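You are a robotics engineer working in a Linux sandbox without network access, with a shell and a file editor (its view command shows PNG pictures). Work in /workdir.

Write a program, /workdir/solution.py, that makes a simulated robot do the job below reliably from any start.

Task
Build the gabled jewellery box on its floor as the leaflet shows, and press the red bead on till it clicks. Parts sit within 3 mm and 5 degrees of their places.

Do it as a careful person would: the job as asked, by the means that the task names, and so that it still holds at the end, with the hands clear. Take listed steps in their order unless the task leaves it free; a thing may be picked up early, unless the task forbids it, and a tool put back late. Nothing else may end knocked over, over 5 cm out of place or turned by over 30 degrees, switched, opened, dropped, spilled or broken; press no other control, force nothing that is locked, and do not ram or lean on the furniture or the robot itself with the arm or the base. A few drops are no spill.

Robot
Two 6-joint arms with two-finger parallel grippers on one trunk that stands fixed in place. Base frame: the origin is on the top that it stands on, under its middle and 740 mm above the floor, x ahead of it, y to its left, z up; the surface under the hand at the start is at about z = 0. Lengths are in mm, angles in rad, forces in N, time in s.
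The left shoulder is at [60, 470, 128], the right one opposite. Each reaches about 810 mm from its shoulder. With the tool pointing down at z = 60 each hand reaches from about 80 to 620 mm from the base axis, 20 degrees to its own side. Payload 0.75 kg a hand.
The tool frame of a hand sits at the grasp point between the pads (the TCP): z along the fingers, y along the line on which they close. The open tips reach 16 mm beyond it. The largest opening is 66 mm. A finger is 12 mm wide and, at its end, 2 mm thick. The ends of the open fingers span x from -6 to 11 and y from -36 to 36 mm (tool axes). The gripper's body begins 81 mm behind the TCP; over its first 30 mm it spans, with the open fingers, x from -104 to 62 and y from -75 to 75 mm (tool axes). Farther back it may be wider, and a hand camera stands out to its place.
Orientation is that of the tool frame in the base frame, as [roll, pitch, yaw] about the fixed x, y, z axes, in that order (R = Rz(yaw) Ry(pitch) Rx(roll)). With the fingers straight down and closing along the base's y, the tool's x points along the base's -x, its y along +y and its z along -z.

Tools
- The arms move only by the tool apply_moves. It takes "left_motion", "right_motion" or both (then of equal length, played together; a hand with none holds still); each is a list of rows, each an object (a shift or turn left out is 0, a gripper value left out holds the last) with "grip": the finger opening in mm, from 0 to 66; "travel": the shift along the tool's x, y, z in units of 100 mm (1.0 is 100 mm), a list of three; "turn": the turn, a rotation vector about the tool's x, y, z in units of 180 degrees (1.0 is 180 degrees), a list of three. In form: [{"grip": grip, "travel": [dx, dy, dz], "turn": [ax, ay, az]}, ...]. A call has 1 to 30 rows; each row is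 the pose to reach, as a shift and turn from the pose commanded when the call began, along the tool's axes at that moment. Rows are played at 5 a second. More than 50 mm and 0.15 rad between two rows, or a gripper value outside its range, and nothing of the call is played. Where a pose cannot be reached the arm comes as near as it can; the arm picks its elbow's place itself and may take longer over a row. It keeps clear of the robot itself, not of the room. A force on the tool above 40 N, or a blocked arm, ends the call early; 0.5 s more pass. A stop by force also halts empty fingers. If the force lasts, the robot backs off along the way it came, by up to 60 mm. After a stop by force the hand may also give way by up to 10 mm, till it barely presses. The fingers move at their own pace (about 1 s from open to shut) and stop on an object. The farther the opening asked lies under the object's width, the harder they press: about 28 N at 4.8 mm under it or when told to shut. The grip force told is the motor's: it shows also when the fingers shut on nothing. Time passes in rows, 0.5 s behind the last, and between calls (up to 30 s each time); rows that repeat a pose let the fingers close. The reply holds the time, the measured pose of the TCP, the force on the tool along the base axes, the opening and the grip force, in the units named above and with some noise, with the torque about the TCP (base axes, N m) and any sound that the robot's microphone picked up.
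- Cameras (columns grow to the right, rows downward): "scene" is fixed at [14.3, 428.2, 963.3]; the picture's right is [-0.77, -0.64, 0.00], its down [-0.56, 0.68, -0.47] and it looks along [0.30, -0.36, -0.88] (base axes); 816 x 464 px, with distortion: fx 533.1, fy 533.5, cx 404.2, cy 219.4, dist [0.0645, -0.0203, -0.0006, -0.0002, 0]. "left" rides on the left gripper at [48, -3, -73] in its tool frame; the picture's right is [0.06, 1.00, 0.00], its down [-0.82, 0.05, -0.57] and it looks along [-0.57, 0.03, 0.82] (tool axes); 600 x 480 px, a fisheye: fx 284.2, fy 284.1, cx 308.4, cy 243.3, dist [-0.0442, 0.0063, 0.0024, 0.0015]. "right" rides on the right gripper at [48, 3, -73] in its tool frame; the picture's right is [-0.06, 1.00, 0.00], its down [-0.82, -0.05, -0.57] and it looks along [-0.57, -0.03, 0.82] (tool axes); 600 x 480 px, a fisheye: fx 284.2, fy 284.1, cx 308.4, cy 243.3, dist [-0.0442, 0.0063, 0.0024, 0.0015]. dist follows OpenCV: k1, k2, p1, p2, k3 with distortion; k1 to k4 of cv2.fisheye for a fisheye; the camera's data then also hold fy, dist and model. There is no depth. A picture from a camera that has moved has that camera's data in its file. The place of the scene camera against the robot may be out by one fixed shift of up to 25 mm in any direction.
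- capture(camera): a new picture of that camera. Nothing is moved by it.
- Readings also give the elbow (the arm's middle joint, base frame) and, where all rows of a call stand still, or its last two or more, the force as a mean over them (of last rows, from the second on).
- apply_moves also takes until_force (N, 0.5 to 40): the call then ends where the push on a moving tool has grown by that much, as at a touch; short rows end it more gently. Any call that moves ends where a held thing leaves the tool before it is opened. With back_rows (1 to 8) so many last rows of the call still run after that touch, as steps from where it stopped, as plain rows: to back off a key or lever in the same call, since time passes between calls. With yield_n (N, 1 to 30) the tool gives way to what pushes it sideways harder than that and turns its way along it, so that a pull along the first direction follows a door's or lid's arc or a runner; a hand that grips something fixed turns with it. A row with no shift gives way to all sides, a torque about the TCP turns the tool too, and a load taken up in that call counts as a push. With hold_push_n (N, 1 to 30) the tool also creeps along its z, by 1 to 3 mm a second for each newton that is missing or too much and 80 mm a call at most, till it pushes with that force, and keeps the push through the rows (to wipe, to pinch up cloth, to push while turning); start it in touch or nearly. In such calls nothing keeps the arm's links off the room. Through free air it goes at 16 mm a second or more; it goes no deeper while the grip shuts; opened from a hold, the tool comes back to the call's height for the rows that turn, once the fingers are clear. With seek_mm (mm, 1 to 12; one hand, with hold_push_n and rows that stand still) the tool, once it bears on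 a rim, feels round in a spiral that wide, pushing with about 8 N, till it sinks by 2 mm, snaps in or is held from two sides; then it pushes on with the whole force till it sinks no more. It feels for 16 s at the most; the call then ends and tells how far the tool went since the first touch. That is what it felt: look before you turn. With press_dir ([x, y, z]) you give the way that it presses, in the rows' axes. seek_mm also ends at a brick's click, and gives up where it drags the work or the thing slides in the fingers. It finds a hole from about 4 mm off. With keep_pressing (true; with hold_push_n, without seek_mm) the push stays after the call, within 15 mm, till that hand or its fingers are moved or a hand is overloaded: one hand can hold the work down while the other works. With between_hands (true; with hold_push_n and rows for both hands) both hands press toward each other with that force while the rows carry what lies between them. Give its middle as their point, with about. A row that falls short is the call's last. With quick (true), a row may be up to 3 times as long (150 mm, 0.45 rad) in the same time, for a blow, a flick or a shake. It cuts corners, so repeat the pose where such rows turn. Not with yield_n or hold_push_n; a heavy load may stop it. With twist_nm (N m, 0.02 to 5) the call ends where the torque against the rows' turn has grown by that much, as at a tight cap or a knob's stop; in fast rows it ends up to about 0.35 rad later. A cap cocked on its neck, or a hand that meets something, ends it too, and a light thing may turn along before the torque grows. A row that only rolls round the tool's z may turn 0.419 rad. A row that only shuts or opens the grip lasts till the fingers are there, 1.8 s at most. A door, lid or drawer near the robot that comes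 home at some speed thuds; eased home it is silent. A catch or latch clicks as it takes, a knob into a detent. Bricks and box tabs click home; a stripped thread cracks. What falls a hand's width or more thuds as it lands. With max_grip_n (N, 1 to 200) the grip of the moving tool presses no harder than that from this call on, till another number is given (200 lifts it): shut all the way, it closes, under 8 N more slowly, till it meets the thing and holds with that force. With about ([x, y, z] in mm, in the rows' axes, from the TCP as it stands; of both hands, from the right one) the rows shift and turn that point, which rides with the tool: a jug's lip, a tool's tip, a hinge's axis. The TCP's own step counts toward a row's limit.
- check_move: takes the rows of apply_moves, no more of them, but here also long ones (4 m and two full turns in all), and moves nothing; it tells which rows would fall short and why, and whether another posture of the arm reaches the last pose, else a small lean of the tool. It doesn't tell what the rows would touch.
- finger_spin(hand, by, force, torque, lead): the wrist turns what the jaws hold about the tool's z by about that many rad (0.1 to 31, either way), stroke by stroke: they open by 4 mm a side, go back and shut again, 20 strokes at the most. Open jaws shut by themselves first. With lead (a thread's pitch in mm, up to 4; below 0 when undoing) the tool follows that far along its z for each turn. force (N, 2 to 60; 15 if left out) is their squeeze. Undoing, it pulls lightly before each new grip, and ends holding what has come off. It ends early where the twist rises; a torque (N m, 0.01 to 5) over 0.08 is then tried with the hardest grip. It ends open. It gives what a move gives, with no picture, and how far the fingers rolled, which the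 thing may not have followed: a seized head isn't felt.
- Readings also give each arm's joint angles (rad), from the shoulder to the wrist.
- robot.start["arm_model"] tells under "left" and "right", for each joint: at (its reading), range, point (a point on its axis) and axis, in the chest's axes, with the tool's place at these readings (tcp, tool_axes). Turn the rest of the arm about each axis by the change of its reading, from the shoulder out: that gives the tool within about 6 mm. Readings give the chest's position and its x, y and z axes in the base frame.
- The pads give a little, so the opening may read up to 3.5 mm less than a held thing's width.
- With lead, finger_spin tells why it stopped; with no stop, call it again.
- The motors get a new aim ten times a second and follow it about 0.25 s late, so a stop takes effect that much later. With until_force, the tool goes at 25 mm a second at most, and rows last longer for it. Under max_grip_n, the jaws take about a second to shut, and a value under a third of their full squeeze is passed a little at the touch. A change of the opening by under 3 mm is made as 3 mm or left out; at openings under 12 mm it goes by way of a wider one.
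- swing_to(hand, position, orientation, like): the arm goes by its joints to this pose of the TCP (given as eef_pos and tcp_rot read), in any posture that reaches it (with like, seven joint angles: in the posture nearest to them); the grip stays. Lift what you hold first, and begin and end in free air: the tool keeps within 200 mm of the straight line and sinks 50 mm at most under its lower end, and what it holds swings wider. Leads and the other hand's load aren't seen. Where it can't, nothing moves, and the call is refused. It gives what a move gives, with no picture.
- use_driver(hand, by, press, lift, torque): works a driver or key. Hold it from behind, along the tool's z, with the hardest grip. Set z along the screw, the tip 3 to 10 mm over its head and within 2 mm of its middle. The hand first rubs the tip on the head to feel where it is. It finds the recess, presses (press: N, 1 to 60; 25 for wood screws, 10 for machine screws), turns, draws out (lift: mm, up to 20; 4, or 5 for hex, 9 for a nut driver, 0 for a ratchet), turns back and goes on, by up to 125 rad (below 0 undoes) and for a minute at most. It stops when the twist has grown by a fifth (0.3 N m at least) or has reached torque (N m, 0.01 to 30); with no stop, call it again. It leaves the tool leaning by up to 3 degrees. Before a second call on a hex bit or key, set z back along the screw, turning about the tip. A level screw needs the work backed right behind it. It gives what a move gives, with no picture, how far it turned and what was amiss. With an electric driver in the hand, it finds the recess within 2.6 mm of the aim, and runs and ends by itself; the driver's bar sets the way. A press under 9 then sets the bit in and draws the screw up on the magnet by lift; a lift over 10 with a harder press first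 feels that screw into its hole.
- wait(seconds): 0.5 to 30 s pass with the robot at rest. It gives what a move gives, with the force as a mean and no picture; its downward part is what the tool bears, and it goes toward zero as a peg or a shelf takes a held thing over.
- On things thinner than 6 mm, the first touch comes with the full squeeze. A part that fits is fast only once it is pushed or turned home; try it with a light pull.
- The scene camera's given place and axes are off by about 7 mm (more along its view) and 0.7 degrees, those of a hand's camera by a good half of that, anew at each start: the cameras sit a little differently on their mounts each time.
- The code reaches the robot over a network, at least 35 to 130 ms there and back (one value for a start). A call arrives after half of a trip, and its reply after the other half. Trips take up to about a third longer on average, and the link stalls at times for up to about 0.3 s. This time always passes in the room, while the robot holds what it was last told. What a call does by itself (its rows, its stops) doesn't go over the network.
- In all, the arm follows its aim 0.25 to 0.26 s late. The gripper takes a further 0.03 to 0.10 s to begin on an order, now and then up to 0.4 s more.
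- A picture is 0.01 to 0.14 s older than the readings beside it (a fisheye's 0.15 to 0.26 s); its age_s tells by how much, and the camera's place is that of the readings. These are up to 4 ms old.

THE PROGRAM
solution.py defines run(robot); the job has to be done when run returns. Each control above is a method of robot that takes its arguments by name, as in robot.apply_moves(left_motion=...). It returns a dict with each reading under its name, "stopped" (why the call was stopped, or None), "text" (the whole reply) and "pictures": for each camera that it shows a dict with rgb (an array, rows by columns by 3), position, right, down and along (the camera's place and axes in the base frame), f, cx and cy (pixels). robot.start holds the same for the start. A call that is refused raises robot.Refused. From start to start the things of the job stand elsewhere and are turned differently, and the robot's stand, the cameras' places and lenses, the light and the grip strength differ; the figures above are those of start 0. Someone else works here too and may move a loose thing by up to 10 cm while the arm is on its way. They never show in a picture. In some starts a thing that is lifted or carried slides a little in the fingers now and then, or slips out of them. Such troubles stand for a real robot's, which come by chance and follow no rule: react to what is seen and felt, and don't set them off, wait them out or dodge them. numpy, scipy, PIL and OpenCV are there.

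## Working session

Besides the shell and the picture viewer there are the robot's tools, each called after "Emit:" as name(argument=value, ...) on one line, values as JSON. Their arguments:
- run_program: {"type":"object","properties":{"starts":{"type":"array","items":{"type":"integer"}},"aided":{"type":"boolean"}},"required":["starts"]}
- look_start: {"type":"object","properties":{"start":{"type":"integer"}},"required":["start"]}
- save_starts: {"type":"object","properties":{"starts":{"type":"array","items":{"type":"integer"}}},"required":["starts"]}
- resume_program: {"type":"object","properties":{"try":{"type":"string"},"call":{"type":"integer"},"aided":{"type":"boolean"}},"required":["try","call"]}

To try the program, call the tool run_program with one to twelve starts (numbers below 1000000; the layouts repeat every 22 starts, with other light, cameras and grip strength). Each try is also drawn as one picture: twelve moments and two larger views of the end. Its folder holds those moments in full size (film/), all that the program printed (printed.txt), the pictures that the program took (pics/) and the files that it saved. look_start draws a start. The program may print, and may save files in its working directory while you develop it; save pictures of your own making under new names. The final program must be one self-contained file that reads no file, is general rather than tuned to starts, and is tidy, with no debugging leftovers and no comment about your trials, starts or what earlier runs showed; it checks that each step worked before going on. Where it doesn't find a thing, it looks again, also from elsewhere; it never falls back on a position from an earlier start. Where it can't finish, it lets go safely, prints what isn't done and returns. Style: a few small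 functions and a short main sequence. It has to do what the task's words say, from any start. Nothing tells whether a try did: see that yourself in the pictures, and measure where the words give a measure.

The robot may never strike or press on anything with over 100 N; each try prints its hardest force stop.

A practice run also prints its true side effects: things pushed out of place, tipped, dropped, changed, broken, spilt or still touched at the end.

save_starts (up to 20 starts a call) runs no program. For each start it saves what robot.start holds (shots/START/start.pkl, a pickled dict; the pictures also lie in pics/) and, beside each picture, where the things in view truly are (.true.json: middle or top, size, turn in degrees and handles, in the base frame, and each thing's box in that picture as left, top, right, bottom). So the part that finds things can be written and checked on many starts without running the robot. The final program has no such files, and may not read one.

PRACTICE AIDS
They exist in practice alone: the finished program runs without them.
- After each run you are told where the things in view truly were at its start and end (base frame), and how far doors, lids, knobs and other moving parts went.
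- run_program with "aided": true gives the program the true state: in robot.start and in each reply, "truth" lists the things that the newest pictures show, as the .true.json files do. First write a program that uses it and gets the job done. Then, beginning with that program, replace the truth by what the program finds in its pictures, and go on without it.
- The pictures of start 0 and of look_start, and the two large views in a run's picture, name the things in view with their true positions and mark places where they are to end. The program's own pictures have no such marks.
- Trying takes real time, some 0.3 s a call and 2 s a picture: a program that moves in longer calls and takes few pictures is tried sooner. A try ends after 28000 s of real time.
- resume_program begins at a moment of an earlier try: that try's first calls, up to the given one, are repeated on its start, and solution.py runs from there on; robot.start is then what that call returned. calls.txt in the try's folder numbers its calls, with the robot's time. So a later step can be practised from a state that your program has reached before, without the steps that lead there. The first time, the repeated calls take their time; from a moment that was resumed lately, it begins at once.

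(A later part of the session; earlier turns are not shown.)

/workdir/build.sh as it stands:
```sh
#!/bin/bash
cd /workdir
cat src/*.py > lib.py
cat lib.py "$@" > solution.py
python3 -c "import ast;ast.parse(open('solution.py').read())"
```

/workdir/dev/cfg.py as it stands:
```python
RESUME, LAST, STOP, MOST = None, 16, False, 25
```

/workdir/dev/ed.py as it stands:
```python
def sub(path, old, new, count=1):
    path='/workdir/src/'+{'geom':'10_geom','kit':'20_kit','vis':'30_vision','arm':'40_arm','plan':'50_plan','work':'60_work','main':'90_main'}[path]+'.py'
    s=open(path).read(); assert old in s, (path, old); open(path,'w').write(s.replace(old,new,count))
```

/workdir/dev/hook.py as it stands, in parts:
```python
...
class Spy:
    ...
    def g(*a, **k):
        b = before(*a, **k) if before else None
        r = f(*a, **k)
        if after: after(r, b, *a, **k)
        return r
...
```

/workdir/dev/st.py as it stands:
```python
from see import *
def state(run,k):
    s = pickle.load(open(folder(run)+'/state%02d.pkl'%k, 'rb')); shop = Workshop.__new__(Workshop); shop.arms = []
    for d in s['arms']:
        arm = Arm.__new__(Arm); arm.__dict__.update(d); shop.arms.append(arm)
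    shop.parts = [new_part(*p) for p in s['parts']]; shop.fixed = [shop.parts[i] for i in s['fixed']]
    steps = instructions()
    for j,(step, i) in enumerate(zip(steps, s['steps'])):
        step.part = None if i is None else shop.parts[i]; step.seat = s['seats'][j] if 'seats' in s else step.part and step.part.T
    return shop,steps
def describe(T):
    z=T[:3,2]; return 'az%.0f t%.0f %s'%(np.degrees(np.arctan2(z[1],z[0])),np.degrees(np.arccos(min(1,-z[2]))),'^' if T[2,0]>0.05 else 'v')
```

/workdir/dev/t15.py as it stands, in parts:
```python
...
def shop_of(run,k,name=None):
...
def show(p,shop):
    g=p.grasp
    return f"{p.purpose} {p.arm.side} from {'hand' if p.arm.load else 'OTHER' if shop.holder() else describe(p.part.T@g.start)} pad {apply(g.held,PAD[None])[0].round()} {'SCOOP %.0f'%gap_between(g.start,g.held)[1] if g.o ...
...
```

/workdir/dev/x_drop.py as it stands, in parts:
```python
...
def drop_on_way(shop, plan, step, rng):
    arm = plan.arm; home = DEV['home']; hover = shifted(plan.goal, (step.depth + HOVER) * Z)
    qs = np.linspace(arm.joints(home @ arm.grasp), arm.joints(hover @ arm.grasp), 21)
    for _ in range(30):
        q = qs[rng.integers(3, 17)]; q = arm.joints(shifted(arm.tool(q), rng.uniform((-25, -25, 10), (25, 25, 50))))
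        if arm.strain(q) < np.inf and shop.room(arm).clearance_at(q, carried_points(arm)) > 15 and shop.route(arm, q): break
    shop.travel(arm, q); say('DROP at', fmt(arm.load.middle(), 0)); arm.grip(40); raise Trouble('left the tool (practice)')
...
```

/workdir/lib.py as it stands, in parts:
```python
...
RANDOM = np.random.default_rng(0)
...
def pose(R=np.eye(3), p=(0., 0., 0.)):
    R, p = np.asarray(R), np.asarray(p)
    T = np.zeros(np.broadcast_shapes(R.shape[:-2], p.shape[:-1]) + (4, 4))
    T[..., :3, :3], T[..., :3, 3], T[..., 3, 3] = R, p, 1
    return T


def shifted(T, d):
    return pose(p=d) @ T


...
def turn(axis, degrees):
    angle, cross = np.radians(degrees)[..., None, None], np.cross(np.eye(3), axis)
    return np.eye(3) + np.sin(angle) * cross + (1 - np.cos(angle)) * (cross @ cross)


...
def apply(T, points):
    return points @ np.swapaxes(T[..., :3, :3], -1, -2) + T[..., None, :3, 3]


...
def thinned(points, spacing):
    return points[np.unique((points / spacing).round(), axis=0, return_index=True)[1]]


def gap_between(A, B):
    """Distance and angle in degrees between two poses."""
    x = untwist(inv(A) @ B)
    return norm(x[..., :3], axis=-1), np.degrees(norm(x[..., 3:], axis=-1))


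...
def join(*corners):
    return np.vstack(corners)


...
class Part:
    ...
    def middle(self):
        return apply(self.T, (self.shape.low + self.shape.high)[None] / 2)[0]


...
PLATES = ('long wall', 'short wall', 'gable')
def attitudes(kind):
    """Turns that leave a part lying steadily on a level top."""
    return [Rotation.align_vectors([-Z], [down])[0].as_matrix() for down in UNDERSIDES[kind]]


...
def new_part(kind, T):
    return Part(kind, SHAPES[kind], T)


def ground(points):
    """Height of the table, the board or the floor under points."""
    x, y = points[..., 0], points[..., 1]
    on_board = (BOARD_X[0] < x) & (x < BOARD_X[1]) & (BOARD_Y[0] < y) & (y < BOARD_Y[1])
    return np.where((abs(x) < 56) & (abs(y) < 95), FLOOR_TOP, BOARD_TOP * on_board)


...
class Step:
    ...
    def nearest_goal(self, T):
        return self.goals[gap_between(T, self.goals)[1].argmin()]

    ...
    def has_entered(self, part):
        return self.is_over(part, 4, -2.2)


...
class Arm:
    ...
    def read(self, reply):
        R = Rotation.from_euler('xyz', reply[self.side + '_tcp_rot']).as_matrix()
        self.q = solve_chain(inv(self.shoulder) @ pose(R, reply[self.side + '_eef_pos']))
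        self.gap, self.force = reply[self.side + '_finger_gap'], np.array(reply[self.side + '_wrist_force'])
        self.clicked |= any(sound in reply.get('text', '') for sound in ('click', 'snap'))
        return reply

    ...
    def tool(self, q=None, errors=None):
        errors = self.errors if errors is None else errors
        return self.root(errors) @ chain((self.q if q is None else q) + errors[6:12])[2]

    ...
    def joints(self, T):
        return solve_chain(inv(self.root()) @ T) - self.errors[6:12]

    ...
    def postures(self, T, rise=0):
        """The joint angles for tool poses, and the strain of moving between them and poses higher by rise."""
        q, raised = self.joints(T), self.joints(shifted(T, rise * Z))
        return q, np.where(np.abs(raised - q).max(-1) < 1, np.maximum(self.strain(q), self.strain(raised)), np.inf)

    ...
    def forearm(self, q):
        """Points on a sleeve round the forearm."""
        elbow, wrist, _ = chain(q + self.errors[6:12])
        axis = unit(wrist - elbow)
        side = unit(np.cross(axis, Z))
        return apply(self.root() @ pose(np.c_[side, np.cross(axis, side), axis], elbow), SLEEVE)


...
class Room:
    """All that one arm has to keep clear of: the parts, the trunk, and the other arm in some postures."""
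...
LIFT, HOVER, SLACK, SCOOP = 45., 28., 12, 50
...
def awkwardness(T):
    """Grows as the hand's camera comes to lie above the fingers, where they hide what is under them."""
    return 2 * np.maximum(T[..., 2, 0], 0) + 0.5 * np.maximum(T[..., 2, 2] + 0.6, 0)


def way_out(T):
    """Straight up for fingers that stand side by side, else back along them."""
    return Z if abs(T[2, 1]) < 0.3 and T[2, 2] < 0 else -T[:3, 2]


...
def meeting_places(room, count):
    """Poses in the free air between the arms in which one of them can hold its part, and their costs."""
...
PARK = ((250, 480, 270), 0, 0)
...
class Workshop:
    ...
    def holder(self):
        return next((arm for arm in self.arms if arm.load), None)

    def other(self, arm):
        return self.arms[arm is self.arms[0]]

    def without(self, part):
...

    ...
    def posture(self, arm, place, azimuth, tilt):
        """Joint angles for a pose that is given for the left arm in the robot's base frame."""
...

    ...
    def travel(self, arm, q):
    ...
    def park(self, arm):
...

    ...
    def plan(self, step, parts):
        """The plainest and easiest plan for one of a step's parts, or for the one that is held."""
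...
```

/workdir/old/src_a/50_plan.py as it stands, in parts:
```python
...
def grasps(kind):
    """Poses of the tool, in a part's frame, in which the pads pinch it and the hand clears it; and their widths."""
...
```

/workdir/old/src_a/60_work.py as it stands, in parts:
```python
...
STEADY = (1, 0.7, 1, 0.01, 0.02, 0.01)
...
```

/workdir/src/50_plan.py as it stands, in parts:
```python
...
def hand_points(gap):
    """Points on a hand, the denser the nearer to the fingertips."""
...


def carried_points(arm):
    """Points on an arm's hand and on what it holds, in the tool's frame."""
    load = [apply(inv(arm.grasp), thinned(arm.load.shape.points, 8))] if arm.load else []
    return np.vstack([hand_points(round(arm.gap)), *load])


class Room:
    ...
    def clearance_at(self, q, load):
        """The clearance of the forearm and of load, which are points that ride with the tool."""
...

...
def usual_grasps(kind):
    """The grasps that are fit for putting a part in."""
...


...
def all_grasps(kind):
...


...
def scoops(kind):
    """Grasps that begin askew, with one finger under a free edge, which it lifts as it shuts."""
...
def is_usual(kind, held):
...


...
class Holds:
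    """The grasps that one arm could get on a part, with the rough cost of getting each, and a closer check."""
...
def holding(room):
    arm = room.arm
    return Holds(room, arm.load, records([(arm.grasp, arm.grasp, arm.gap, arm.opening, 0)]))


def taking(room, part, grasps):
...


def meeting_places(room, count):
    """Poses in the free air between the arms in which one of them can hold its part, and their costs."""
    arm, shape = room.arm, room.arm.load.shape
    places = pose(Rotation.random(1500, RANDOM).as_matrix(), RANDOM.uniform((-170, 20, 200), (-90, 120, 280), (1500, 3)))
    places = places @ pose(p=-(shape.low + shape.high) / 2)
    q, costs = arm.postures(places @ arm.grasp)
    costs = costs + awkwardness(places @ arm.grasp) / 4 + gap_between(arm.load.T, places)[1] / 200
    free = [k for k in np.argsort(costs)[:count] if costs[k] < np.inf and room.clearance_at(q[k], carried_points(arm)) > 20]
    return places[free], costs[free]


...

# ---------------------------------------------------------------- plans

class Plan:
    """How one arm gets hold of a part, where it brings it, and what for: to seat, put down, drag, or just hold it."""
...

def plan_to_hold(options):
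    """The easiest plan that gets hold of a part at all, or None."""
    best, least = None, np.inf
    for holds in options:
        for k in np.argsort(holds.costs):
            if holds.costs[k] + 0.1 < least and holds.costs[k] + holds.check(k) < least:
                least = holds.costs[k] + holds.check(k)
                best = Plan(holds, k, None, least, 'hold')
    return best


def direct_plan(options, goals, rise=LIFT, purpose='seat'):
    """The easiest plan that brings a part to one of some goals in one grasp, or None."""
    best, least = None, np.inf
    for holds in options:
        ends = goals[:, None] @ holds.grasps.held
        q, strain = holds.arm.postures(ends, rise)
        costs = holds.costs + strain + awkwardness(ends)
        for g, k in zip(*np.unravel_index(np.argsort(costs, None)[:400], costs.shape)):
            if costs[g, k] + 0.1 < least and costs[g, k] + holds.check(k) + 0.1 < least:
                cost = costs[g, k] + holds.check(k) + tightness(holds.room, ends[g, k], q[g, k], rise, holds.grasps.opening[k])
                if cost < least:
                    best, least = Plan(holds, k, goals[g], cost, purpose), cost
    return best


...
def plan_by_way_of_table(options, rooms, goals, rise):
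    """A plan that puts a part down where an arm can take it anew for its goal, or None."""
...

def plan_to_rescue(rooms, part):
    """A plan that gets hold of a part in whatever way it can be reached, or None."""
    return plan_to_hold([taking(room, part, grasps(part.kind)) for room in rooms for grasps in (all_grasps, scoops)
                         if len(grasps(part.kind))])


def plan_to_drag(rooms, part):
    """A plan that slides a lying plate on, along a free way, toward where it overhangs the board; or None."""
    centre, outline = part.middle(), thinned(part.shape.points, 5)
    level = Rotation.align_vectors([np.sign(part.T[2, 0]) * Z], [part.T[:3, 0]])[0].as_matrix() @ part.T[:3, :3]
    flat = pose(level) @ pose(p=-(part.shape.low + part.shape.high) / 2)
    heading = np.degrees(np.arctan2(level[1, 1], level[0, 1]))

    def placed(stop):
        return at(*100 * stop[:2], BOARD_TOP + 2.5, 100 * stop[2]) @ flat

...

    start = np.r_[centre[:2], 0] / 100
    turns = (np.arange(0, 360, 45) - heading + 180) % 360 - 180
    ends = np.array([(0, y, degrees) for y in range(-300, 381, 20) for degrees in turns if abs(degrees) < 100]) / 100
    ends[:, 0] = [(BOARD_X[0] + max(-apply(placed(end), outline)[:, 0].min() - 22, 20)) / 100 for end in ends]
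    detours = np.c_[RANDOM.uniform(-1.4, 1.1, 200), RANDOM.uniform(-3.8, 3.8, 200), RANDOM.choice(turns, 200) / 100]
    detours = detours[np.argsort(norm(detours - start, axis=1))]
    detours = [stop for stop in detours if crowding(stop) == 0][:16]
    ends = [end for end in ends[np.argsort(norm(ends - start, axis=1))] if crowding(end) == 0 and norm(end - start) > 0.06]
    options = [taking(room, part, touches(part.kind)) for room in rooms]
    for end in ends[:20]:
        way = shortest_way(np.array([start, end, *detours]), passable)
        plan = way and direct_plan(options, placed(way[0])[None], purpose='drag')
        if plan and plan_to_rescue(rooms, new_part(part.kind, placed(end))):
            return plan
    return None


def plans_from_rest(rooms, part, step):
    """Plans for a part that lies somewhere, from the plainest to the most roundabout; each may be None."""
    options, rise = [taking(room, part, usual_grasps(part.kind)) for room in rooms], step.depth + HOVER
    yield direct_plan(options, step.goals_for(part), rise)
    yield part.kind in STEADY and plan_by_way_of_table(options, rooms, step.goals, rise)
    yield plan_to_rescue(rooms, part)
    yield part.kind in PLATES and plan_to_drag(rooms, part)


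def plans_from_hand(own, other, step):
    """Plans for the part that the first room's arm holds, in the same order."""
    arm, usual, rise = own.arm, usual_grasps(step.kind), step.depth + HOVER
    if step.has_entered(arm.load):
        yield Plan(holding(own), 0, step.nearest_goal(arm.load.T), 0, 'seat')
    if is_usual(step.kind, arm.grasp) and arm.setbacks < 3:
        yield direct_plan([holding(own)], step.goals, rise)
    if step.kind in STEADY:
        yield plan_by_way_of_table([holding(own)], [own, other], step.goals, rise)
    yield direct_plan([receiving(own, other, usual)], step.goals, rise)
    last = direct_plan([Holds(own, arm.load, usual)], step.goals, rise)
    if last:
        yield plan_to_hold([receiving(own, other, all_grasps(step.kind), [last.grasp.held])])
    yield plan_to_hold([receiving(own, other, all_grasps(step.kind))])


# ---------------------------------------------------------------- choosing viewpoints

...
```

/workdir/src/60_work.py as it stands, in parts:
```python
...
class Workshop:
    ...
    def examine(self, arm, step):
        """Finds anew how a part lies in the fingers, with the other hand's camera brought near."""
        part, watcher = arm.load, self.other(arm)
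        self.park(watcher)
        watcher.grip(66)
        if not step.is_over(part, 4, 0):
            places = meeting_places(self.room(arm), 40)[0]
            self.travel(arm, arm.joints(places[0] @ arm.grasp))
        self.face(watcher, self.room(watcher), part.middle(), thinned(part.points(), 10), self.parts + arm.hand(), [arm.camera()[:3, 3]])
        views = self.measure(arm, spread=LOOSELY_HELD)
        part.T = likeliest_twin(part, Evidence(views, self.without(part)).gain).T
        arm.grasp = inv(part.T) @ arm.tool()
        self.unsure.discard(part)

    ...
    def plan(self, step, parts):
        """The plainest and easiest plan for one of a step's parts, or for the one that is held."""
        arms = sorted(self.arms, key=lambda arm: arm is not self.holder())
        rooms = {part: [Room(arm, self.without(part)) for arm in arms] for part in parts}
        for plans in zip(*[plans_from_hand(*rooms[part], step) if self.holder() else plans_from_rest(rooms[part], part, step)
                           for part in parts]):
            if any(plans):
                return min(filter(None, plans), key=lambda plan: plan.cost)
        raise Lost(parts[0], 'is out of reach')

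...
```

```bash
cd /workdir/dev && python3 - <<'EOF'
from ed import sub
sub('plan','''        costs = holds.costs + strain + awkwardness(ends)
''','''        costs = holds.costs + strain + awkwardness(ends) + gap_between(holds.part.T, goals)[1][:, None] / 600
''')
EOF
cat > t16.py <<'EOF'
"""plan-only recovery: t16.py RUN STEP N"""
from t15 import *
rng=np.random.default_rng(int(sys.argv[4]) if len(sys.argv)>4 else 0); k=int(sys.argv[2]); V=len(sys.argv)>5
def lay(shop,part):
    room=Room(shop.arms[0],shop.without(part))
    while True:
        A=attitudes(part.kind); R=turn(Z,rng.uniform(0,360))@A[rng.integers(len(A))]
        if part.kind in PLATES and rng.random()<.5: R=turn(X,180)@R
        lo,hi=(-330,0) if part.kind in PLATES else (-250,350)
        T=pose(R,(rng.uniform(-200,90),rng.uniform(lo,hi),0))@pose(p=-(part.shape.low+part.shape.high)/2); P=apply(T,part.shape.points); g=ground(P)
        if np.ptp(g)>0 or g.max()>12: continue
        T=shifted(T,(g-P[:,2]).max()*Z); P=apply(T,part.shape.points); P=P[P[:,2]>g.max()+3]
        if room.things.query(P)[0].min()>2.6: return T
for trial in range(int(sys.argv[3])):
    shop,steps=shop_of(sys.argv[1],k); step=steps[k]
    for a in shop.arms: a.q=shop.posture(a,*PARK); a.gap=66; a.swing=lambda q,a=a: setattr(a,'q',q)
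    part=[p for p in shop.parts if p.kind==step.kind and p not in shop.fixed][0]; part.T=lay(shop,part); t=time.time(); out=[]
    line=f'{part.kind} {part.middle().round()} up {part.T[2,:3].round(1)}:'
    try:
      for it in range(7):
        p=shop.plan(step,[part]); out.append(show(p,shop) if V else p.purpose+('H' if p.meeting is not None else 'S' if p.grasp.opening==SCOOP else '')+p.arm.side[0]+' %.1f'%p.cost); arm,giver=p.arm,shop.holder()
        if not arm.load:
            shop.park(arm if giver else shop.other(arm))
            if giver: shop.travel(giver,giver.joints(p.meeting@giver.grasp))
            T=part.T@p.grasp.start; way=-T[:3,2] if giver else way_out(T); arm.gap=p.grasp.opening; shop.travel(arm,arm.joints(shifted(T,LIFT*way)))
            if p.purpose=='drag': part.T=p.goal; arm.q=arm.joints(shifted(p.goal@p.grasp.held,LIFT*Z)); continue
            arm.load,arm.grasp,arm.gap,arm.opening=part,p.grasp.held,p.grasp.width,p.grasp.width+SLACK
            arm.q=arm.joints(T if giver else shifted(T,(LIFT+30*(p.grasp.opening==SCOOP))*Z)); part.T=arm.tool()@inv(arm.grasp)
            if giver: giver.load=None; giver.q=giver.joints(giver.tool()@pose(p=-LIFT*Z))
        shop.park(shop.other(arm))
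        if p.purpose=='seat': shop.travel(arm,arm.joints(shifted(p.goal,(step.depth+HOVER)*Z)@arm.grasp)); break
        if p.purpose=='put down': shop.travel(arm,arm.joints(shifted(p.goal,LIFT*Z)@arm.grasp)); arm.load=None; part.T=p.goal
        else: shop.travel(arm,arm.joints(meeting_places(shop.room(arm),40)[0][0]@arm.grasp))
    except Trouble as e: out.append('!! '+str(e))
    print(line,(' | ' if not V else '\n    ').join(out),'%.0fs'%(time.time()-t),flush=True)
EOF
cd .. && ./build.sh dev/cfg.py dev/hook.py && cd dev && export OMP_NUM_THREADS=1 && (timeout 500 python3 t16.py 030_start5 4 6 > /tmp/a.txt 2>&1 & timeout 500 python3 t16.py 030_start5 7 8 1 > /tmp/b.txt 2>&1; wait; cat /tmp/a.txt /tmp/b.txt)
```

```text
short wall [-114.  -76.   15.] up [-1.  0.  0.]: dragr 2.3 | holdSr 4.5 | holdHl 0.2 | !! no clear way for the left arm 14s
short wall [-118.  -58.   15.] up [ 1.  0. -0.]: dragr 2.5 | holdSr 4.5 | holdHl 0.4 | seatHr 0.3 10s
short wall [-119.  -29.   15.] up [-1.  0.  0.]: dragr 2.3 | holdSr 4.5 | holdHl 0.3 | seatHr 0.3 6s
short wall [-116.  -92.   15.] up [ 1.  0. -0.]: dragr 2.2 | holdSr 4.5 | holdHl 0.5 | seatHr 0.4 6s
short wall [-109.  -93.   15.] up [ 1.  0. -0.]: dragr 2.2 | holdSr 4.5 | holdHl 0.3 | seatHr 0.2 15s
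short wall [-113.  -84.   15.] up [-1.  0.  0.]: dragr 2.3 | holdSr 4.5 | holdHl 0.2 | seatHr 0.2 6s
short wall [-118.  -73.   15.] up [ 1.  0. -0.]: dragr 2.3 | holdSr 4.5 | holdHl 0.3 | seatHr 2.5 6s
short wall [-114.  -74.   15.] up [-1.  0.  0.]: dragr 2.4 | holdSr 4.5 | holdHl 0.2 | seatHr 0.3 6s
```

```bash
cd /workdir/dev && export OMP_NUM_THREADS=1 && sed -i "s/    except Trouble as e: out.append('!! '+str(e))/    except Trouble as e: import traceback; out.append('!! '+str(e)+str([f.lineno for f in traceback.extract_tb(e.__traceback__)][:1])); pickle.dump(LASTQ,open('\/tmp\/q.pkl','wb')); print(LASTQ[-1])/" t16.py && python3 - <<'EOF'
s=open('t16.py').read()
s=s.replace("def lay(","""LASTQ=[]; _r=Room.route
def route(self,goal,load):
    r=_r(self,goal,load); a=self.arm
    if r is None: LASTQ.append([(q.round(2),[round(t.query(P)[0].min()) for P in (apply(a.tool(q),load),a.forearm(q)) for t in (self.things,self.robot,self.own_base)]) for q in (a.q,goal)])
    return r
Room.route=route
def lay(""",1).replace("LASTQ[-1]","LASTQ[-1:]")
open('t16.py','w').write(s)
EOF
timeout 300 python3 t16.py 030_start5 7 1 1 v > /tmp/a.txt 2>&1 & (for k in 11 12 1; do timeout 150 python3 t16.py 030_start5 $k 6 1; done > /tmp/b.txt 2>&1); wait; cat /tmp/a.txt /tmp/b.txt
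```

```text
[[(array([ 0.05, -0.55,  1.93,  0.  ,  1.75,  0.05]), [258, 417, 134, 408, 378, 206]), (array([-1.53,  0.13,  2.42,  2.62,  1.43, -2.17]), [6, 51, 146, 107, 120, 118])]]
short wall [-114.  -76.   15.] up [-1.  0.  0.]: drag right from az47 t15 v pad [-7.  2. 39.]  -> [-145.  -80.   14.] az45 t15 v c2.31
    hold right from az40 t62 v pad [ 0. 31. 70.] SCOOP 28  c4.51
    hold left from OTHER pad [ 0.  0. 15.]   c0.22
    !! no clear way for the left arm[31] 14s
gable [  40. -195.   15.] up [ 1. -0. -0.]: holdr 3.2 | holdHl 2.4 | seatHr 1.5 6s
[]
gable [  19. -152.   15.] up [ 1. -0. -0.]: !! the gable is out of reach[27] 5s
gable [ -50. -292.   15.] up [-1.  0.  0.]: holdr 3.2 | holdHl 2.7 | seatHr 3.2 7s
gable [ -28. -244.   15.] up [-1.  0.  0.]: holdr 3.2 | holdHl 2.3 | seatHr 1.1 6s
gable [  54. -174.   15.] up [-1.  0.  0.]: holdr 3.2 | holdHl 2.3 | seatHr 0.9 5s
gable [  23. -260.   15.] up [ 1. -0. -0.]: holdr 3.2 | holdHl 2.5 | seatHr 3.1 8s
panel [-104.  223.   24.] up [-0.6  0.  -0.8]: holdl 2.0 | holdHr 0.7 | seatr 1.0 7s
panel [-14. 262.  24.] up [0. 0. 1.]: put downl 0.7 | seatr 0.3 6s
panel [  39. -151.   24.] up [0. 0. 1.]: seatr 0.4 0s
panel [-17. 236.  21.] up [ 0.5  0.  -0.9]: holdl 2.5 | holdHr 0.5 | put downr 3.8 | seatr 0.7 8s
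panel [-78. 149.  21.] up [ 0.5  0.  -0.9]: holdSl 2.8 | seatHr 0.6 3s
panel [-88. 225.  24.] up [-0.6  0.  -0.8]: holdl 2.1 | holdHr 2.1 | holdHl 2.1 | seatHr 1.4 13s
post [-104.  223.   20.] up [ 0. -1.  0.]: holdl 1.2 | holdHr 2.6 | holdHl 0.1 | holdHr 2.3 | holdHl 0.1 | holdHr 2.3 | seatHl 1.0 26s
post [-124.  200.   20.] up [1. 0. 0.]: holdl 1.2 | holdHr 2.4 | holdHl 0.1 | holdHr 2.1 | holdHl 0.1 | holdHr 2.0 | holdHl 0.0 28s
post [  23. -123.   20.] up [0. 1. 0.]: holdr 3.3 | seatHl 0.8 2s
post [-108.  165.   20.] up [-1.  0.  0.]: seatl 2.1 1s
post [-118.  -62.   20.] up [-1.  0.  0.]: holdr 1.1 | holdHl 2.4 | seatHr 0.7 7s
post [-114.  258.   20.] up [ 0. -1.  0.]: holdl 1.2 | holdHr 2.7 | seatHl 0.6 7s
```

```bash
cd /workdir/dev && python3 - <<'EOF'
from ed import sub
import re
s=open('/workdir/src/50_plan.py').read()
a=s.index('def meeting_places('); b=s.index('# ---------------------------------------------------------------- plans')
s=s[:a]+'''def meeting_places(room, part, held, count):
    """Poses in the free air between the arms in which one of them can hold a part, and their costs."""
    places = pose(Rotation.random(1500, RANDOM).as_matrix(), RANDOM.uniform((-170, 20, 200), (-90, 120, 280), (1500, 3)))
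    places = places @ pose(p=-(part.shape.low + part.shape.high) / 2)
    q, costs = room.arm.postures(places @ held)
    costs = costs + awkwardness(places @ held) / 4 + gap_between(part.T, places)[1] / 300
    points = thinned(carried_points(0, part, held), 20)
    free = [k for k in np.argsort(costs)[:count] if costs[k] < np.inf and room.clearance_at(q[k], points) > 25]
    return places[free], costs[free]


def receiving(giving, rooms, grasps):
    """How the other arm could take a part out of the hand that a plan has given it to."""
    own, room = sorted(rooms, key=lambda room: room.arm is not giving.arm)
    part, (places, costs) = giving.part, meeting_places(own, giving.part, giving.grasp.held, 250)
    starts = places[:, None] @ grasps.held
    q, strain = room.arm.postures(starts)
    costs = costs[:, None] + strain + awkwardness(starts) / 4
    best = costs.argmin(0)
    giver, offered = cKDTree(apply(giving.grasp.held, hand_points(giving.grasp.width + SLACK))), cKDTree(part.shape.points)

    def check(k):
        hand = hand_points(grasps.opening[k])
        there, before = apply(grasps.held[k] @ pose(p=np.outer((0, -LIFT), Z)), hand)
        near = min(tree.query(points, distance_upper_bound=55)[0].min() - more
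                   for tree, points, more in ((giver, there, 0), (giver, before, 22), (offered, before, -10)))
        return (max(26 - near, 0) / 10) ** 2 if near > 12 and room.clearance_at(q[best[k], k], hand) > 20 else np.inf
    return Holds(room, part, grasps, costs.min(0), check, places[best])


'''+s[b:]
a=s.index('def plan_to_hold('); b=s.index('def direct_plan(')
s=s[:a]+'''def plans_to_hold(options):
    """Plans that get hold of a part at all, each unlike those before it, and roughly the easiest first."""
    found = []
    for cost, i, k in sorted((cost, i, k) for i, holds in enumerate(options) for k, cost in enumerate(holds.costs) if cost < np.inf):
        holds, start = options[i], options[i].grasps.start[k]
        if any(arm is holds.arm and np.abs((start - T) * [25, 25, 25, 1]).max() < 8 for arm, T in found):
            continue
        if holds.check(k) < np.inf:
            found.append((holds.arm, start))
            yield Plan(holds, k, None, cost + holds.check(k), 'hold')


'''+s[b:]
a=s.index('def plan_to_rescue('); b=s.index('def plan_to_drag(')
s=s[:a]+'''def plan_by_way_of_hands(options, rooms, goals, rise):
    """A plan that gets hold of a part, if possible so that the other arm can take it over for its goal; or None."""
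    plans = sorted(itertools.islice(plans_to_hold(options), 30), key=lambda plan: plan.cost)
    for plan in plans[:10]:
        if plan.cost < plans[0].cost + 2.5 and direct_plan([receiving(plan, rooms, usual_grasps(plan.part.kind))], goals, rise):
            return plan
    return plans[RANDOM.integers(2) % len(plans)] if plans else None


def rescues(rooms, part):
    """All the ways of taking a part from where it lies."""
    return [taking(room, part, grasps) for room in rooms for grasps in (all_grasps(part.kind), scoops(part.kind)) if len(grasps)]


'''+s[b:]
a=s.index('def plans_from_hand('); b=s.index('# ---------------------------------------------------------------- choosing viewpoints')
s=s[:a]+'''def plans_from_hand(rooms, part, step):
    """Plans for the part that the first room's arm holds, in the same order."""
    arm, options, rise = rooms[0].arm, [holding(rooms[0])], step.depth + HOVER
    kept = Plan(options[0], 0, step.nearest_goal(part.T), 0, 'seat')
    yield step.has_entered(part) and kept
    yield is_usual(part.kind, arm.grasp) and arm.setbacks < 3 and direct_plan(options, step.goals, rise)
    yield part.kind in STEADY and plan_by_way_of_table(options, rooms, step.goals, rise)
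    yield direct_plan([receiving(kept, rooms, usual_grasps(part.kind))], step.goals, rise)
    yield plan_by_way_of_hands([receiving(kept, rooms, all_grasps(part.kind))], rooms, step.goals, rise)


'''+s[b:]
open('/workdir/src/50_plan.py','w').write(s)
sub('plan','''    yield plan_to_rescue(rooms, part)
''','''    yield plan_by_way_of_hands(rescues(rooms, part), rooms, step.goals, rise)
''')
sub('plan','''plan_to_rescue(rooms, new_part(part.kind, placed(end))):''','''any(plans_to_hold(rescues(rooms, new_part(part.kind, placed(end))))):''')
sub('plan','''    ends = [end for end in ends[''','''    if part.kind == 'gable':
        ends = np.vstack([ends, start + RANDOM.uniform(-1, 1, (40, 3)) * [0.4, 0.4, 0.9]])
    ends = [end for end in ends[''')
sub('plan','''def carried_points(arm):
    """Points on an arm's hand and on what it holds, in the tool's frame."""
    load = [apply(inv(arm.grasp), thinned(arm.load.shape.points, 8))] if arm.load else []
    return np.vstack([hand_points(round(arm.gap)), *load])
''','''def carried_points(gap, part, held):
    """Points on a hand and on the part that it holds, if any, in the tool's frame."""
    load = [apply(inv(held), thinned(part.shape.points, 8))] if part else []
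    return np.vstack([hand_points(round(gap)), *load])
''')
sub('plan','arm.grasp, arm.gap, arm.opening, 0)','arm.grasp, arm.opening - SLACK, arm.opening, 0)')
s=open('/workdir/src/60_work.py').read()
s=s.replace('carried_points(arm)','self.bulk(arm)')
open('/workdir/src/60_work.py','w').write(s)
sub('work','''    def route(self''','''    def bulk(self, arm):
        return carried_points(arm.gap, arm.load, arm.grasp)

    def route(self''')
sub('work','meeting_places(self.room(arm), 40)','meeting_places(self.room(arm), part, arm.grasp, 40)')
sub('work','''        rooms = {part: [Room(arm, self.without(part)) for arm in arms] for part in parts}
        for plans in zip(*[plans_from_hand(*rooms[part], step) if self.holder() else plans_from_rest(rooms[part], part, step)
                           for part in parts]):
''','''        planner = plans_from_hand if self.holder() else plans_from_rest
        for plans in zip(*[planner([Room(arm, self.without(part)) for arm in arms], part, step) for part in parts]):
''')
EOF
sed -i 's/meeting_places(shop.room(arm),40)/meeting_places(shop.room(arm),part,arm.grasp,40)/; s/^        if p.purpose==.put down.: shop/        if p.purpose=="put down": shop/' t16.py; sed -i 's/carried_points(arm)/shop.bulk(arm)/' x_drop.py
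cd .. && ./build.sh dev/cfg.py dev/hook.py && cd dev && export OMP_NUM_THREADS=1
(for k in 7 11 14; do timeout 150 python3 t16.py 030_start5 $k 5 1; done > /tmp/a.txt 2>&1) & (for k in 12 1 8; do timeout 150 python3 t16.py 030_start5 $k 6 1; done > /tmp/b.txt 2>&1); wait; cat /tmp/a.txt /tmp/b.txt | cut -c1-170
```

```text
short wall [-114.  -76.   15.] up [-1.  0.  0.]: dragr 2.3 | holdSr 4.5 | holdHl 0.2 | seatHr 0.6 7s
short wall [-118.  -58.   15.] up [ 1.  0. -0.]: dragr 2.5 | holdSr 4.5 | holdHl 0.2 | seatHr 0.3 6s
short wall [-119.  -29.   15.] up [-1.  0.  0.]: dragr 2.3 | holdSr 4.5 | holdHl 0.3 | seatHr 0.3 6s
short wall [-116.  -92.   15.] up [ 1.  0. -0.]: dragr 2.2 | holdSr 4.5 | seatr 0.1 4s
short wall [-109.  -93.   15.] up [ 1.  0. -0.]: dragr 2.2 | holdSr 4.5 | holdHl 0.3 | seatHr 0.3 8s
gable [  40. -195.   15.] up [ 1. -0. -0.]: holdr 3.2 | holdHl 2.1 | seatHr 1.3 7s
[]
gable [  19. -152.   15.] up [ 1. -0. -0.]: !! the gable is out of reach[27] 0s
gable [ -50. -292.   15.] up [-1.  0.  0.]: holdr 3.2 | holdHl 2.1 | seatHr 1.4 6s
gable [ -28. -244.   15.] up [-1.  0.  0.]: holdr 3.4 | holdHl 2.1 | seatHr 3.1 5s
gable [  54. -174.   15.] up [-1.  0.  0.]: holdr 3.2 | holdHl 2.1 | seatHr 1.0 5s
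beam [-77. 247.  23.] up [-0.  0. -1.]: holdl 0.7 | holdHr 2.3 | seatHl 2.5 13s
beam [-104.  223.   20.] up [-1.  0.  0.]: holdl 2.6 | seatHr 0.9 3s
beam [-14. 262.  23.] up [0. 0. 1.]: seatl 1.5 1s
beam [  28. -135.   23.] up [0. 0. 1.]: seatr 6.9 1s
beam [  23. -123.   23.] up [-0.  0. -1.]: holdr 2.7 | seatHl 1.0 3s
panel [-104.  223.   24.] up [-0.6  0.  -0.8]: holdl 2.0 | seatHr 1.0 4s
panel [-14. 262.  24.] up [0. 0. 1.]: put downl 0.7 | seatr 0.3 7s
panel [  39. -151.   24.] up [0. 0. 1.]: seatr 0.4 0s
panel [-17. 236.  21.] up [ 0.5  0.  -0.9]: holdSl 2.5 | seatHr 3.8 3s
panel [-78. 149.  21.] up [ 0.5  0.  -0.9]: holdSl 2.8 | seatHr 0.5 2s
panel [-88. 225.  24.] up [-0.6  0.  -0.8]: holdl 2.0 | seatHr 0.6 3s
post [-104.  223.   20.] up [ 0. -1.  0.]: holdl 3.2 | seatHr 0.3 6s
post [-124.  200.   20.] up [1. 0. 0.]: holdl 3.2 | seatHr 0.5 5s
post [  23. -123.   20.] up [0. 1. 0.]: holdr 3.3 | seatHl 0.6 2s
post [-108.  165.   20.] up [-1.  0.  0.]: seatl 2.1 1s
post [-118.  -62.   20.] up [-1.  0.  0.]: holdr 3.2 | seatHl 2.5 4s
post [-114.  258.   20.] up [ 0. -1.  0.]: holdl 3.2 | seatHr 0.8 7s
insert [  39. -151.   38.] up [0. 0. 1.]: seatr 0.2 1s
insert [   2. -173.   82.] up [ 0. -1.  0.]: seatr 1.0 5s
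insert [ -23. -230.   82.] up [ 0. -1.  0.]: seatr 3.4 3s
insert [  40. -213.   49.] up [-1.  0.  0.]: holdr 2.0 | holdHl 2.1 | seatHr 1.2 11s
insert [-99. 203.  82.] up [ 0. -1.  0.]: holdl 0.1 | holdHr 2.4 | put downr 0.4 | seatr 0.3 13s
insert [  84. -132.   82.] up [ 0. -1.  0.]: holdr 2.2 | seatHl 1.5 5s
```

```bash
cd /workdir && cat > dev/cfg.py <<'EOF'
RESUME, LAST, STOP, MOST = None, 16, False, 12
SEED, DROPS = 1, [(4, 1), (6, 1), (10, 1), (0, 1), (7, 1)]
EOF
./build.sh dev/cfg.py dev/hook.py dev/x_drop.py
```

```text
(no output)
```

Emit:
run_program(starts=[13,4], aided=true)

```text
start 13: the program ran to its end; ended at 2311 s after 1439 calls; force stops 1, the hardest at 40 N; side effects: jewel post on the floor; jewel long on the floor; jewel short on the floor; picture: runs/037_start13/film.png
truly, at the start (base frame, mm): grooved post middle [434.0, 312.0, 60.0], turned -90.0 degrees; grooved post middle [376.0, 312.0, 60.0], turned -90.0 degrees; grooved post middle [318.0, 312.0, 60.0], turned -90.0 degrees; grooved post middle [260.0, 312.0, 60.0], turned -90.0 degrees; long wall middle [264.0, -275.0, 50.0], turned -90.0 degrees; short wall middle [264.0, -422.0, 50.0], turned -90.0 degrees; long wall middle [206.0, -275.0, 50.0], turned -90.0 degrees; short wall middle [206.0, -422.0, 50.0], turned -90.0 degrees; ring insert middle [416.0, -275.0, 38.0], turned -90.0 degrees; eaves frame middle [412.0, 170.0, 24.0], turned -90.0 degrees; pointed gable middle [334.0, -422.0, 45.0], turned -90.0 degrees; pointed gable middle [409.0, -422.0, 45.0], turned -90.0 degrees; roof panel middle [303.0, 170.0, 25.0], turned -90.0 degrees; roof panel middle [215.0, 170.0, 25.0], turned -90.0 degrees; ridge beam middle [140.0, -35.0, 11.0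], turned 76.0 degrees; ridge bead middle [112.0, 123.0, 8.0], turned -144.0 degrees
truly, at the end (base frame, mm): grooved post middle [434.0, 312.0, 60.0], turned -90.0 degrees; grooved post middle [376.0, 312.0, 60.0], turned -90.0 degrees; grooved post middle [318.0, 312.0, 60.0], turned -90.0 degrees; long wall middle [203.0, -275.0, 50.0], turned -90.0 degrees; short wall middle [233.0, -289.0, 48.0], turned 24.0 degrees; ring insert middle [416.0, -275.0, 38.0], turned -90.0 degrees; eaves frame middle [412.0, 170.0, 24.0], turned -90.0 degrees; pointed gable middle [210.0, -25.0, 33.0], turned 159.0 degrees; pointed gable middle [409.0, -422.0, 45.0], turned -90.0 degrees; roof panel middle [306.0, 171.0, 25.0], turned -91.0 degrees; roof panel middle [215.0, 170.0, 25.0], turned -90.0 degrees; ridge beam middle [140.0, -35.0, 11.0], turned 76.0 degrees; ridge bead middle [112.0, 123.0, 8.0], turned -144.0 degrees; beech block middle [234.0, -645.0, 14.0], turned -90.0 degrees; stain bottle middle [114.0, -632.0, 39.0], turned -90.0 degrees; wax brush middle [119.0, -712.0, 45.0], turned -90.0 degrees
long wall: left the tool (practice)
ok long wall 5; short wall: left the tool (practice)
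ok short wall 5; gable: left the tool (practice)
gave up gable; post: left the tool (practice)
post: stopped (left hand): the force on the tool passed its limit at 40 N (the readings are from after the stop); the commanded pose is now the measured one
ok post 6; short wall: left the tool (practice)
gave up short wall;

start 4: the program ran to its end; ended at 1984 s after 1267 calls; force stops 5, the hardest at 106 N; side effects: jewel short on the floor; jewel gable on the floor; picture: runs/037_start4/film.png
truly, at the start (base frame, mm): grooved post middle [484.0, 312.0, 60.0], turned -90.0 degrees; grooved post middle [426.0, 312.0, 60.0], turned -90.0 degrees; grooved post middle [368.0, 312.0, 60.0], turned -90.0 degrees; grooved post middle [310.0, 312.0, 60.0], turned -90.0 degrees; long wall middle [314.0, -275.0, 50.0], turned -90.0 degrees; short wall middle [314.0, -422.0, 50.0], turned -90.0 degrees; long wall middle [256.0, -275.0, 50.0], turned -90.0 degrees; short wall middle [256.0, -422.0, 50.0], turned -90.0 degrees; ring insert middle [413.0, -262.0, 38.0], turned -177.0 degrees; eaves frame middle [462.0, 170.0, 24.0], turned -90.0 degrees; pointed gable middle [384.0, -422.0, 45.0], turned -90.0 degrees; pointed gable middle [459.0, -422.0, 45.0], turned -90.0 degrees; roof panel middle [353.0, 170.0, 25.0], turned -90.0 degrees; roof panel middle [192.0, 97.0, 20.0], turned 77.0 degrees; ridge beam middle [213.0, -130.0, 21.0], turned 173.0 degrees; ridge bead middle [310.0, 56.0, 20.0], turned -70.0 degrees
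truly, at the end (base frame, mm): grooved post middle [484.0, 312.0, 60.0], turned -90.0 degrees; grooved post middle [426.0, 312.0, 60.0], turned -90.0 degrees; grooved post middle [582.0, 227.0, 8.0], turned -76.0 degrees; grooved post middle [310.0, 312.0, 60.0], turned -90.0 degrees; long wall middle [380.0, -132.0, 31.0], turned -89.0 degrees; short wall middle [207.0, -7.0, 16.0], turned 2.0 degrees; long wall middle [256.0, -275.0, 50.0], turned -90.0 degrees; short wall middle [-134.0, 949.0, -737.0], turned 97.0 degrees; ring insert middle [413.0, -262.0, 38.0], turned -177.0 degrees; eaves frame middle [462.0, 170.0, 24.0], turned -90.0 degrees; pointed gable middle [459.0, -422.0, 45.0], turned -90.0 degrees; roof panel middle [353.0, 170.0, 25.0], turned -90.0 degrees; roof panel middle [191.0, 98.0, 20.0], turned 78.0 degrees; ridge beam middle [213.0, -130.0, 21.0], turned 173.0 degrees; ridge bead middle [310.0, 56.0, 20.0], turned -70.0 degrees; jewellery box floor middle [389.0, -70.0, 20.0], turned -90.0 degrees
long wall: left the tool (practice)
gave up long wall; short wall: left the tool (practice)
ok short wall 5; gable: left the tool (practice)
ok gable 11; post: left the tool (practice)
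post: the post is not where it was
post: the post is out of reach
post: the post is out of reach
post: stopped (left hand): the force on the tool passed its limit at 106 N (the readings are from after the stop); the commanded pose is now the measured one
post: stopped (left hand): the force on the tool passed its limit at 56 N (the readings are from after the stop); the commanded pose is now the measured one
post: stopped (left hand): the force on the tool passed its limit at 55 N (the readings are from after the stop); the commanded pose is now the measured one
post: stopped (left hand): the force on the tool passed its limit at 50 N (the readings are from after the stop); the commanded pose is now the measured one
post: stopped (left hand): the force on the tool passed its limit at 52 N (the readings are from after the stop); the commanded pose is now the measured one
gave up post; short wall: left the tool (practice)
short wall: the short wall is out of reach
short wall: the short wall is out of reach
short wall: the short wall is out of reach
short wall: the short wall is out of reach
short wall: the short wall is out of reach
gave up short wall;
```

```bash
cd /workdir; SKIP="grip|watch|slide|STEP|>>" W=190 dev/lg 037_start4
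```

```text
46 calibrated ['0.57', '0.68', '0.67', '0.70', '0.65', '0.78', '0.72', '0.78', '0.81', '0.74', '0.76', '0.82', '0.74', '0.85'] cpu 13
46 found 1 frame[73 240 24][-0.0 -0.0 1.0] insert[24 -192 39][0.0 -0.0 1.0] panel[-36 240 25][0.0 -0.0 1.0] panel[-197 168 20][-0.1 -0.0 1.0] beam[-176 -60 22][0.0 -0.1 1.0] bead[-79 126 22]
46 PLAN seat long wall right from [-75 -205 50] az90 t30 pad [0 0 60]  -> [41 0 66] az90 t30 cost 0.00 cpu 99
50 v002 q0.87 d0.2/0.0  0.86/0.8
56 DROP at [31 -64 185]
57 TROUBLE Trouble('left the tool (practice)') drop_on_way <- put_in <- carry_out <- carry_out [-139 553 274] [31 -65 216]
102 found 3  missing ['long wall'] cpu 120
145 found 4  missing ['long wall'] cpu 141
188 found 5  missing ['long wall'] cpu 162
234 found 6  missing ['long wall'] cpu 182
277 found 7  missing ['long wall'] cpu 201
320 found 8  missing ['long wall'] cpu 220
366 found 9  missing ['long wall'] cpu 241
406 found 10  missing ['long wall'] cpu 258
446 found 11  missing ['long wall'] cpu 274
486 found 12  missing ['long wall'] cpu 291
532 found 13  missing ['long wall'] cpu 311
578 found 14  missing ['long wall'] cpu 329
578 GAVE UP long wall
578 PLAN seat short wall right from [-133 -352 50] az90 t55 pad [0 0 60]  -> [0 80 66] az-0 t55 cost 0.16 cpu 329
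582 v015 q0.72 d0.8/0.6  0.78/0.7
588 DROP at [45 -245 111]
589 TROUBLE Trouble('left the tool (practice)') drop_on_way <- put_in <- carry_out <- carry_out [-139 553 274] [59 -227 130]
637 found 16 short wall[84 -245 32][-0.9 0.5 -0.0] missing [] cpu 345
649 v017 INSPECT q0.79 [83.9 -244.8 31.9] up [-0.88 0.47 0.00] gain [23331 20498] cpu 350
649 PLAN hold short wall right from [84 -245 32] az-86 t47 pad [0 31 70] SCOOP 15  cost 3.78 cpu 352
654 v018 q0.83 d1.2/0.7  0.79/1.3
665 v019 q0.82 d2.4/3.7  0.74/0.3 0.76/0.8
665 EXAMINED pad [0 32 69] change 3.1/3.7
665 PLAN seat short wall left from OTHER pad [0 0 15]  -> [0 80 66] az-0 t70 cost 1.45 cpu 354
668 REFUSED swing_to it found no way there; nothing moved
669 REFUSED swing_to it found no way there; nothing moved
674 v020 q0.81 d0.5/0.5  0.55/0.1
680 RECOVERED short wall efforts 5
683 PLAN seat gable right from [-5 -352 44] az-90 t50 pad [0 0 28]  -> [0 62 138] az-0 t50 cost 0.15 cpu 361
687 v021 q0.85 d2.8/0.5  0.74/0.6
692 DROP at [36 -88 158]
693 TROUBLE Trouble('left the tool (practice)') drop_on_way <- put_in <- carry_out <- carry_out [-139 552 271] [33 -85 166]
741 found 22  missing ['gable'] cpu 377
781 found 23  missing ['gable'] cpu 389
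827 found 24  missing ['gable'] cpu 404
870 found 25  missing ['gable'] cpu 416
916 found 26 gable[81 -109 21][-0.9 0.2 -0.2] missing [] cpu 430
927 v027 INSPECT q0.74 [80.0 -110.1 22.0] up [-0.95 0.26 -0.20] gain [10051] cpu 435
927 PLAN hold gable right from [80 -110 22] az96 t15 pad [-6 0 54] SCOOP 0  cost 3.66 cpu 436
931 v028 q0.66 d0.9/1.0  0.62/1.2
941 v029 q0.65 d1.7/5.0  0.73/0.3 0.71/0.5
941 EXAMINED pad [-5 -0 53] change 5.0/5.0
941 PLAN hold gable left from OTHER pad [0 33 4]   cost 2.06 cpu 439
947 v030 q0.58 d1.4/1.0  0.66/0.1
959 v031 q0.75 d1.2/1.1  0.67/0.2 0.76/0.2
959 EXAMINED pad [-0 31 4] change 1.4/1.1
959 PLAN seat gable right from OTHER pad [0 0 28]  -> [0 62 138] az-0 t45 cost 0.64 cpu 441
960 REFUSED swing_to it found no way there; nothing moved
961 REFUSED swing_to it found no way there; nothing moved
967 v032 q0.72 d0.4/0.2  0.63/0.1
973 RECOVERED gable efforts 11
976 PLAN seat post left from [-21 382 60] az-90 t75 pad [0 0 52]  -> [41 -80 64] az-90 t75 cost 0.31 cpu 442
981 v033 q0.59 d1.4/0.6  0.56/0.7
987 DROP at [78 290 138]
988 TROUBLE Trouble('left the tool (practice)') drop_on_way <- put_in <- carry_out <- carry_out [80 295 158] [-139 -411 272]
1035 found 34 post[-94 -475 19][0.8 -0.6 -0.0] missing [] cpu 461
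1046 v035 INSPECT q0.00 [-99.8 -475.4 -15.8] up [-0.88 -0.37 0.30] gain [66 77 88 77 314 306 317 325] cpu 466
1046 TROUBLE Lost('the post is not where it was') inspect <- make_sure [-139 552 275] [-68 -545 53]
1093 found 36 post[193 296 6][1.0 -0.0 -0.0] missing [] cpu 485
1106 v037 INSPECT q0.70 [193.5 296.4 7.9] up [-1.00 0.01 -0.00] gain [5740 5014 4901 5628 4410 5119 5018 4309] cpu 493
1106 TROUBLE Lost('the post is out of reach') plan [202 345 72] [-139 -411 275]
1118 v038 INSPECT q0.55 [193.4 296.3 7.9] up [-1.00 0.02 -0.00] gain [5934 5164 4787 5557 4568 5328 4958 4198] cpu 501
1118 TROUBLE Lost('the post is out of reach') plan [202 343 74] [-139 -411 275]
1128 TROUBLE Trouble('stopped (left hand): the force on the tool passed its limit at 106 N (the readings are from moved <- swing <- travel <- face <- views_of <- inspect <- make_sure [53 625
1130 TROUBLE Trouble('stopped (left hand): the force on the tool passed its limit at 56 N (the readings are from  moved <- swing <- travel <- face <- views_of <- inspect <- make_sure [58 621
1132 TROUBLE Trouble('stopped (left hand): the force on the tool passed its limit at 55 N (the readings are from  moved <- swing <- travel <- face <- views_of <- inspect <- make_sure [63 622
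1134 TROUBLE Trouble('stopped (left hand): the force on the tool passed its limit at 50 N (the readings are from  moved <- swing <- travel <- face <- views_of <- inspect <- make_sure [66 617
1136 TROUBLE Trouble('stopped (left hand): the force on the tool passed its limit at 52 N (the readings are from  moved <- swing <- travel <- face <- views_of <- inspect <- make_sure [72 611
1136 GAVE UP post
1136 PLAN seat short wall right from [-75 -352 50] az-90 t10 pad [0 0 60]  -> [0 -80 66] az-0 t10 cost 0.15 cpu 505
1141 v039 q0.83 d1.1/0.9  0.71/0.5
1146 DROP at [-6 -181 205]
1147 TROUBLE Trouble('left the tool (practice)') drop_on_way <- put_in <- carry_out <- carry_out [-140 552 270] [-7 -182 236]
1192 found 40 short wall[-8 -102 31][-1.0 -0.0 0.0] missing [] cpu 519
1203 v041 INSPECT q0.63 [-8.8 -100.8 31.1] up [-1.00 0.00 0.00] gain [18659 16504] cpu 524
1203 TROUBLE Lost('the short wall is out of reach') plan [-139 552 274] [26 -102 104]
1215 v042 INSPECT q0.61 [-8.6 -100.8 31.0] up [-1.00 -0.00 -0.01] gain [18719 16561] cpu 530
1215 TROUBLE Lost('the short wall is out of reach') plan [-139 553 274] [25 -100 104]
1227 v043 INSPECT q0.60 [-8.8 -100.8 31.1] up [-1.00 0.00 0.00] gain [18778 16562] cpu 537
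1227 TROUBLE Lost('the short wall is out of reach') plan [-139 553 274] [26 -101 104]
1239 v044 INSPECT q0.59 [-8.6 -100.8 31.1] up [-1.00 0.00 -0.00] gain [18856 16655] cpu 544
1239 TROUBLE Lost('the short wall is out of reach') plan [-139 553 274] [26 -101 104]
1251 v045 INSPECT q0.60 [-8.8 -100.8 31.1] up [-1.00 0.00 0.00] gain [18707 16509] cpu 550
1251 TROUBLE Lost('the short wall is out of reach') plan [-139 553 274] [26 -100 104]
1263 v046 INSPECT q0.59 [-8.6 -100.8 31.1] up [-1.00 -0.00 -0.00] gain [18665 16493] cpu 556
1263 GAVE UP short wall
```

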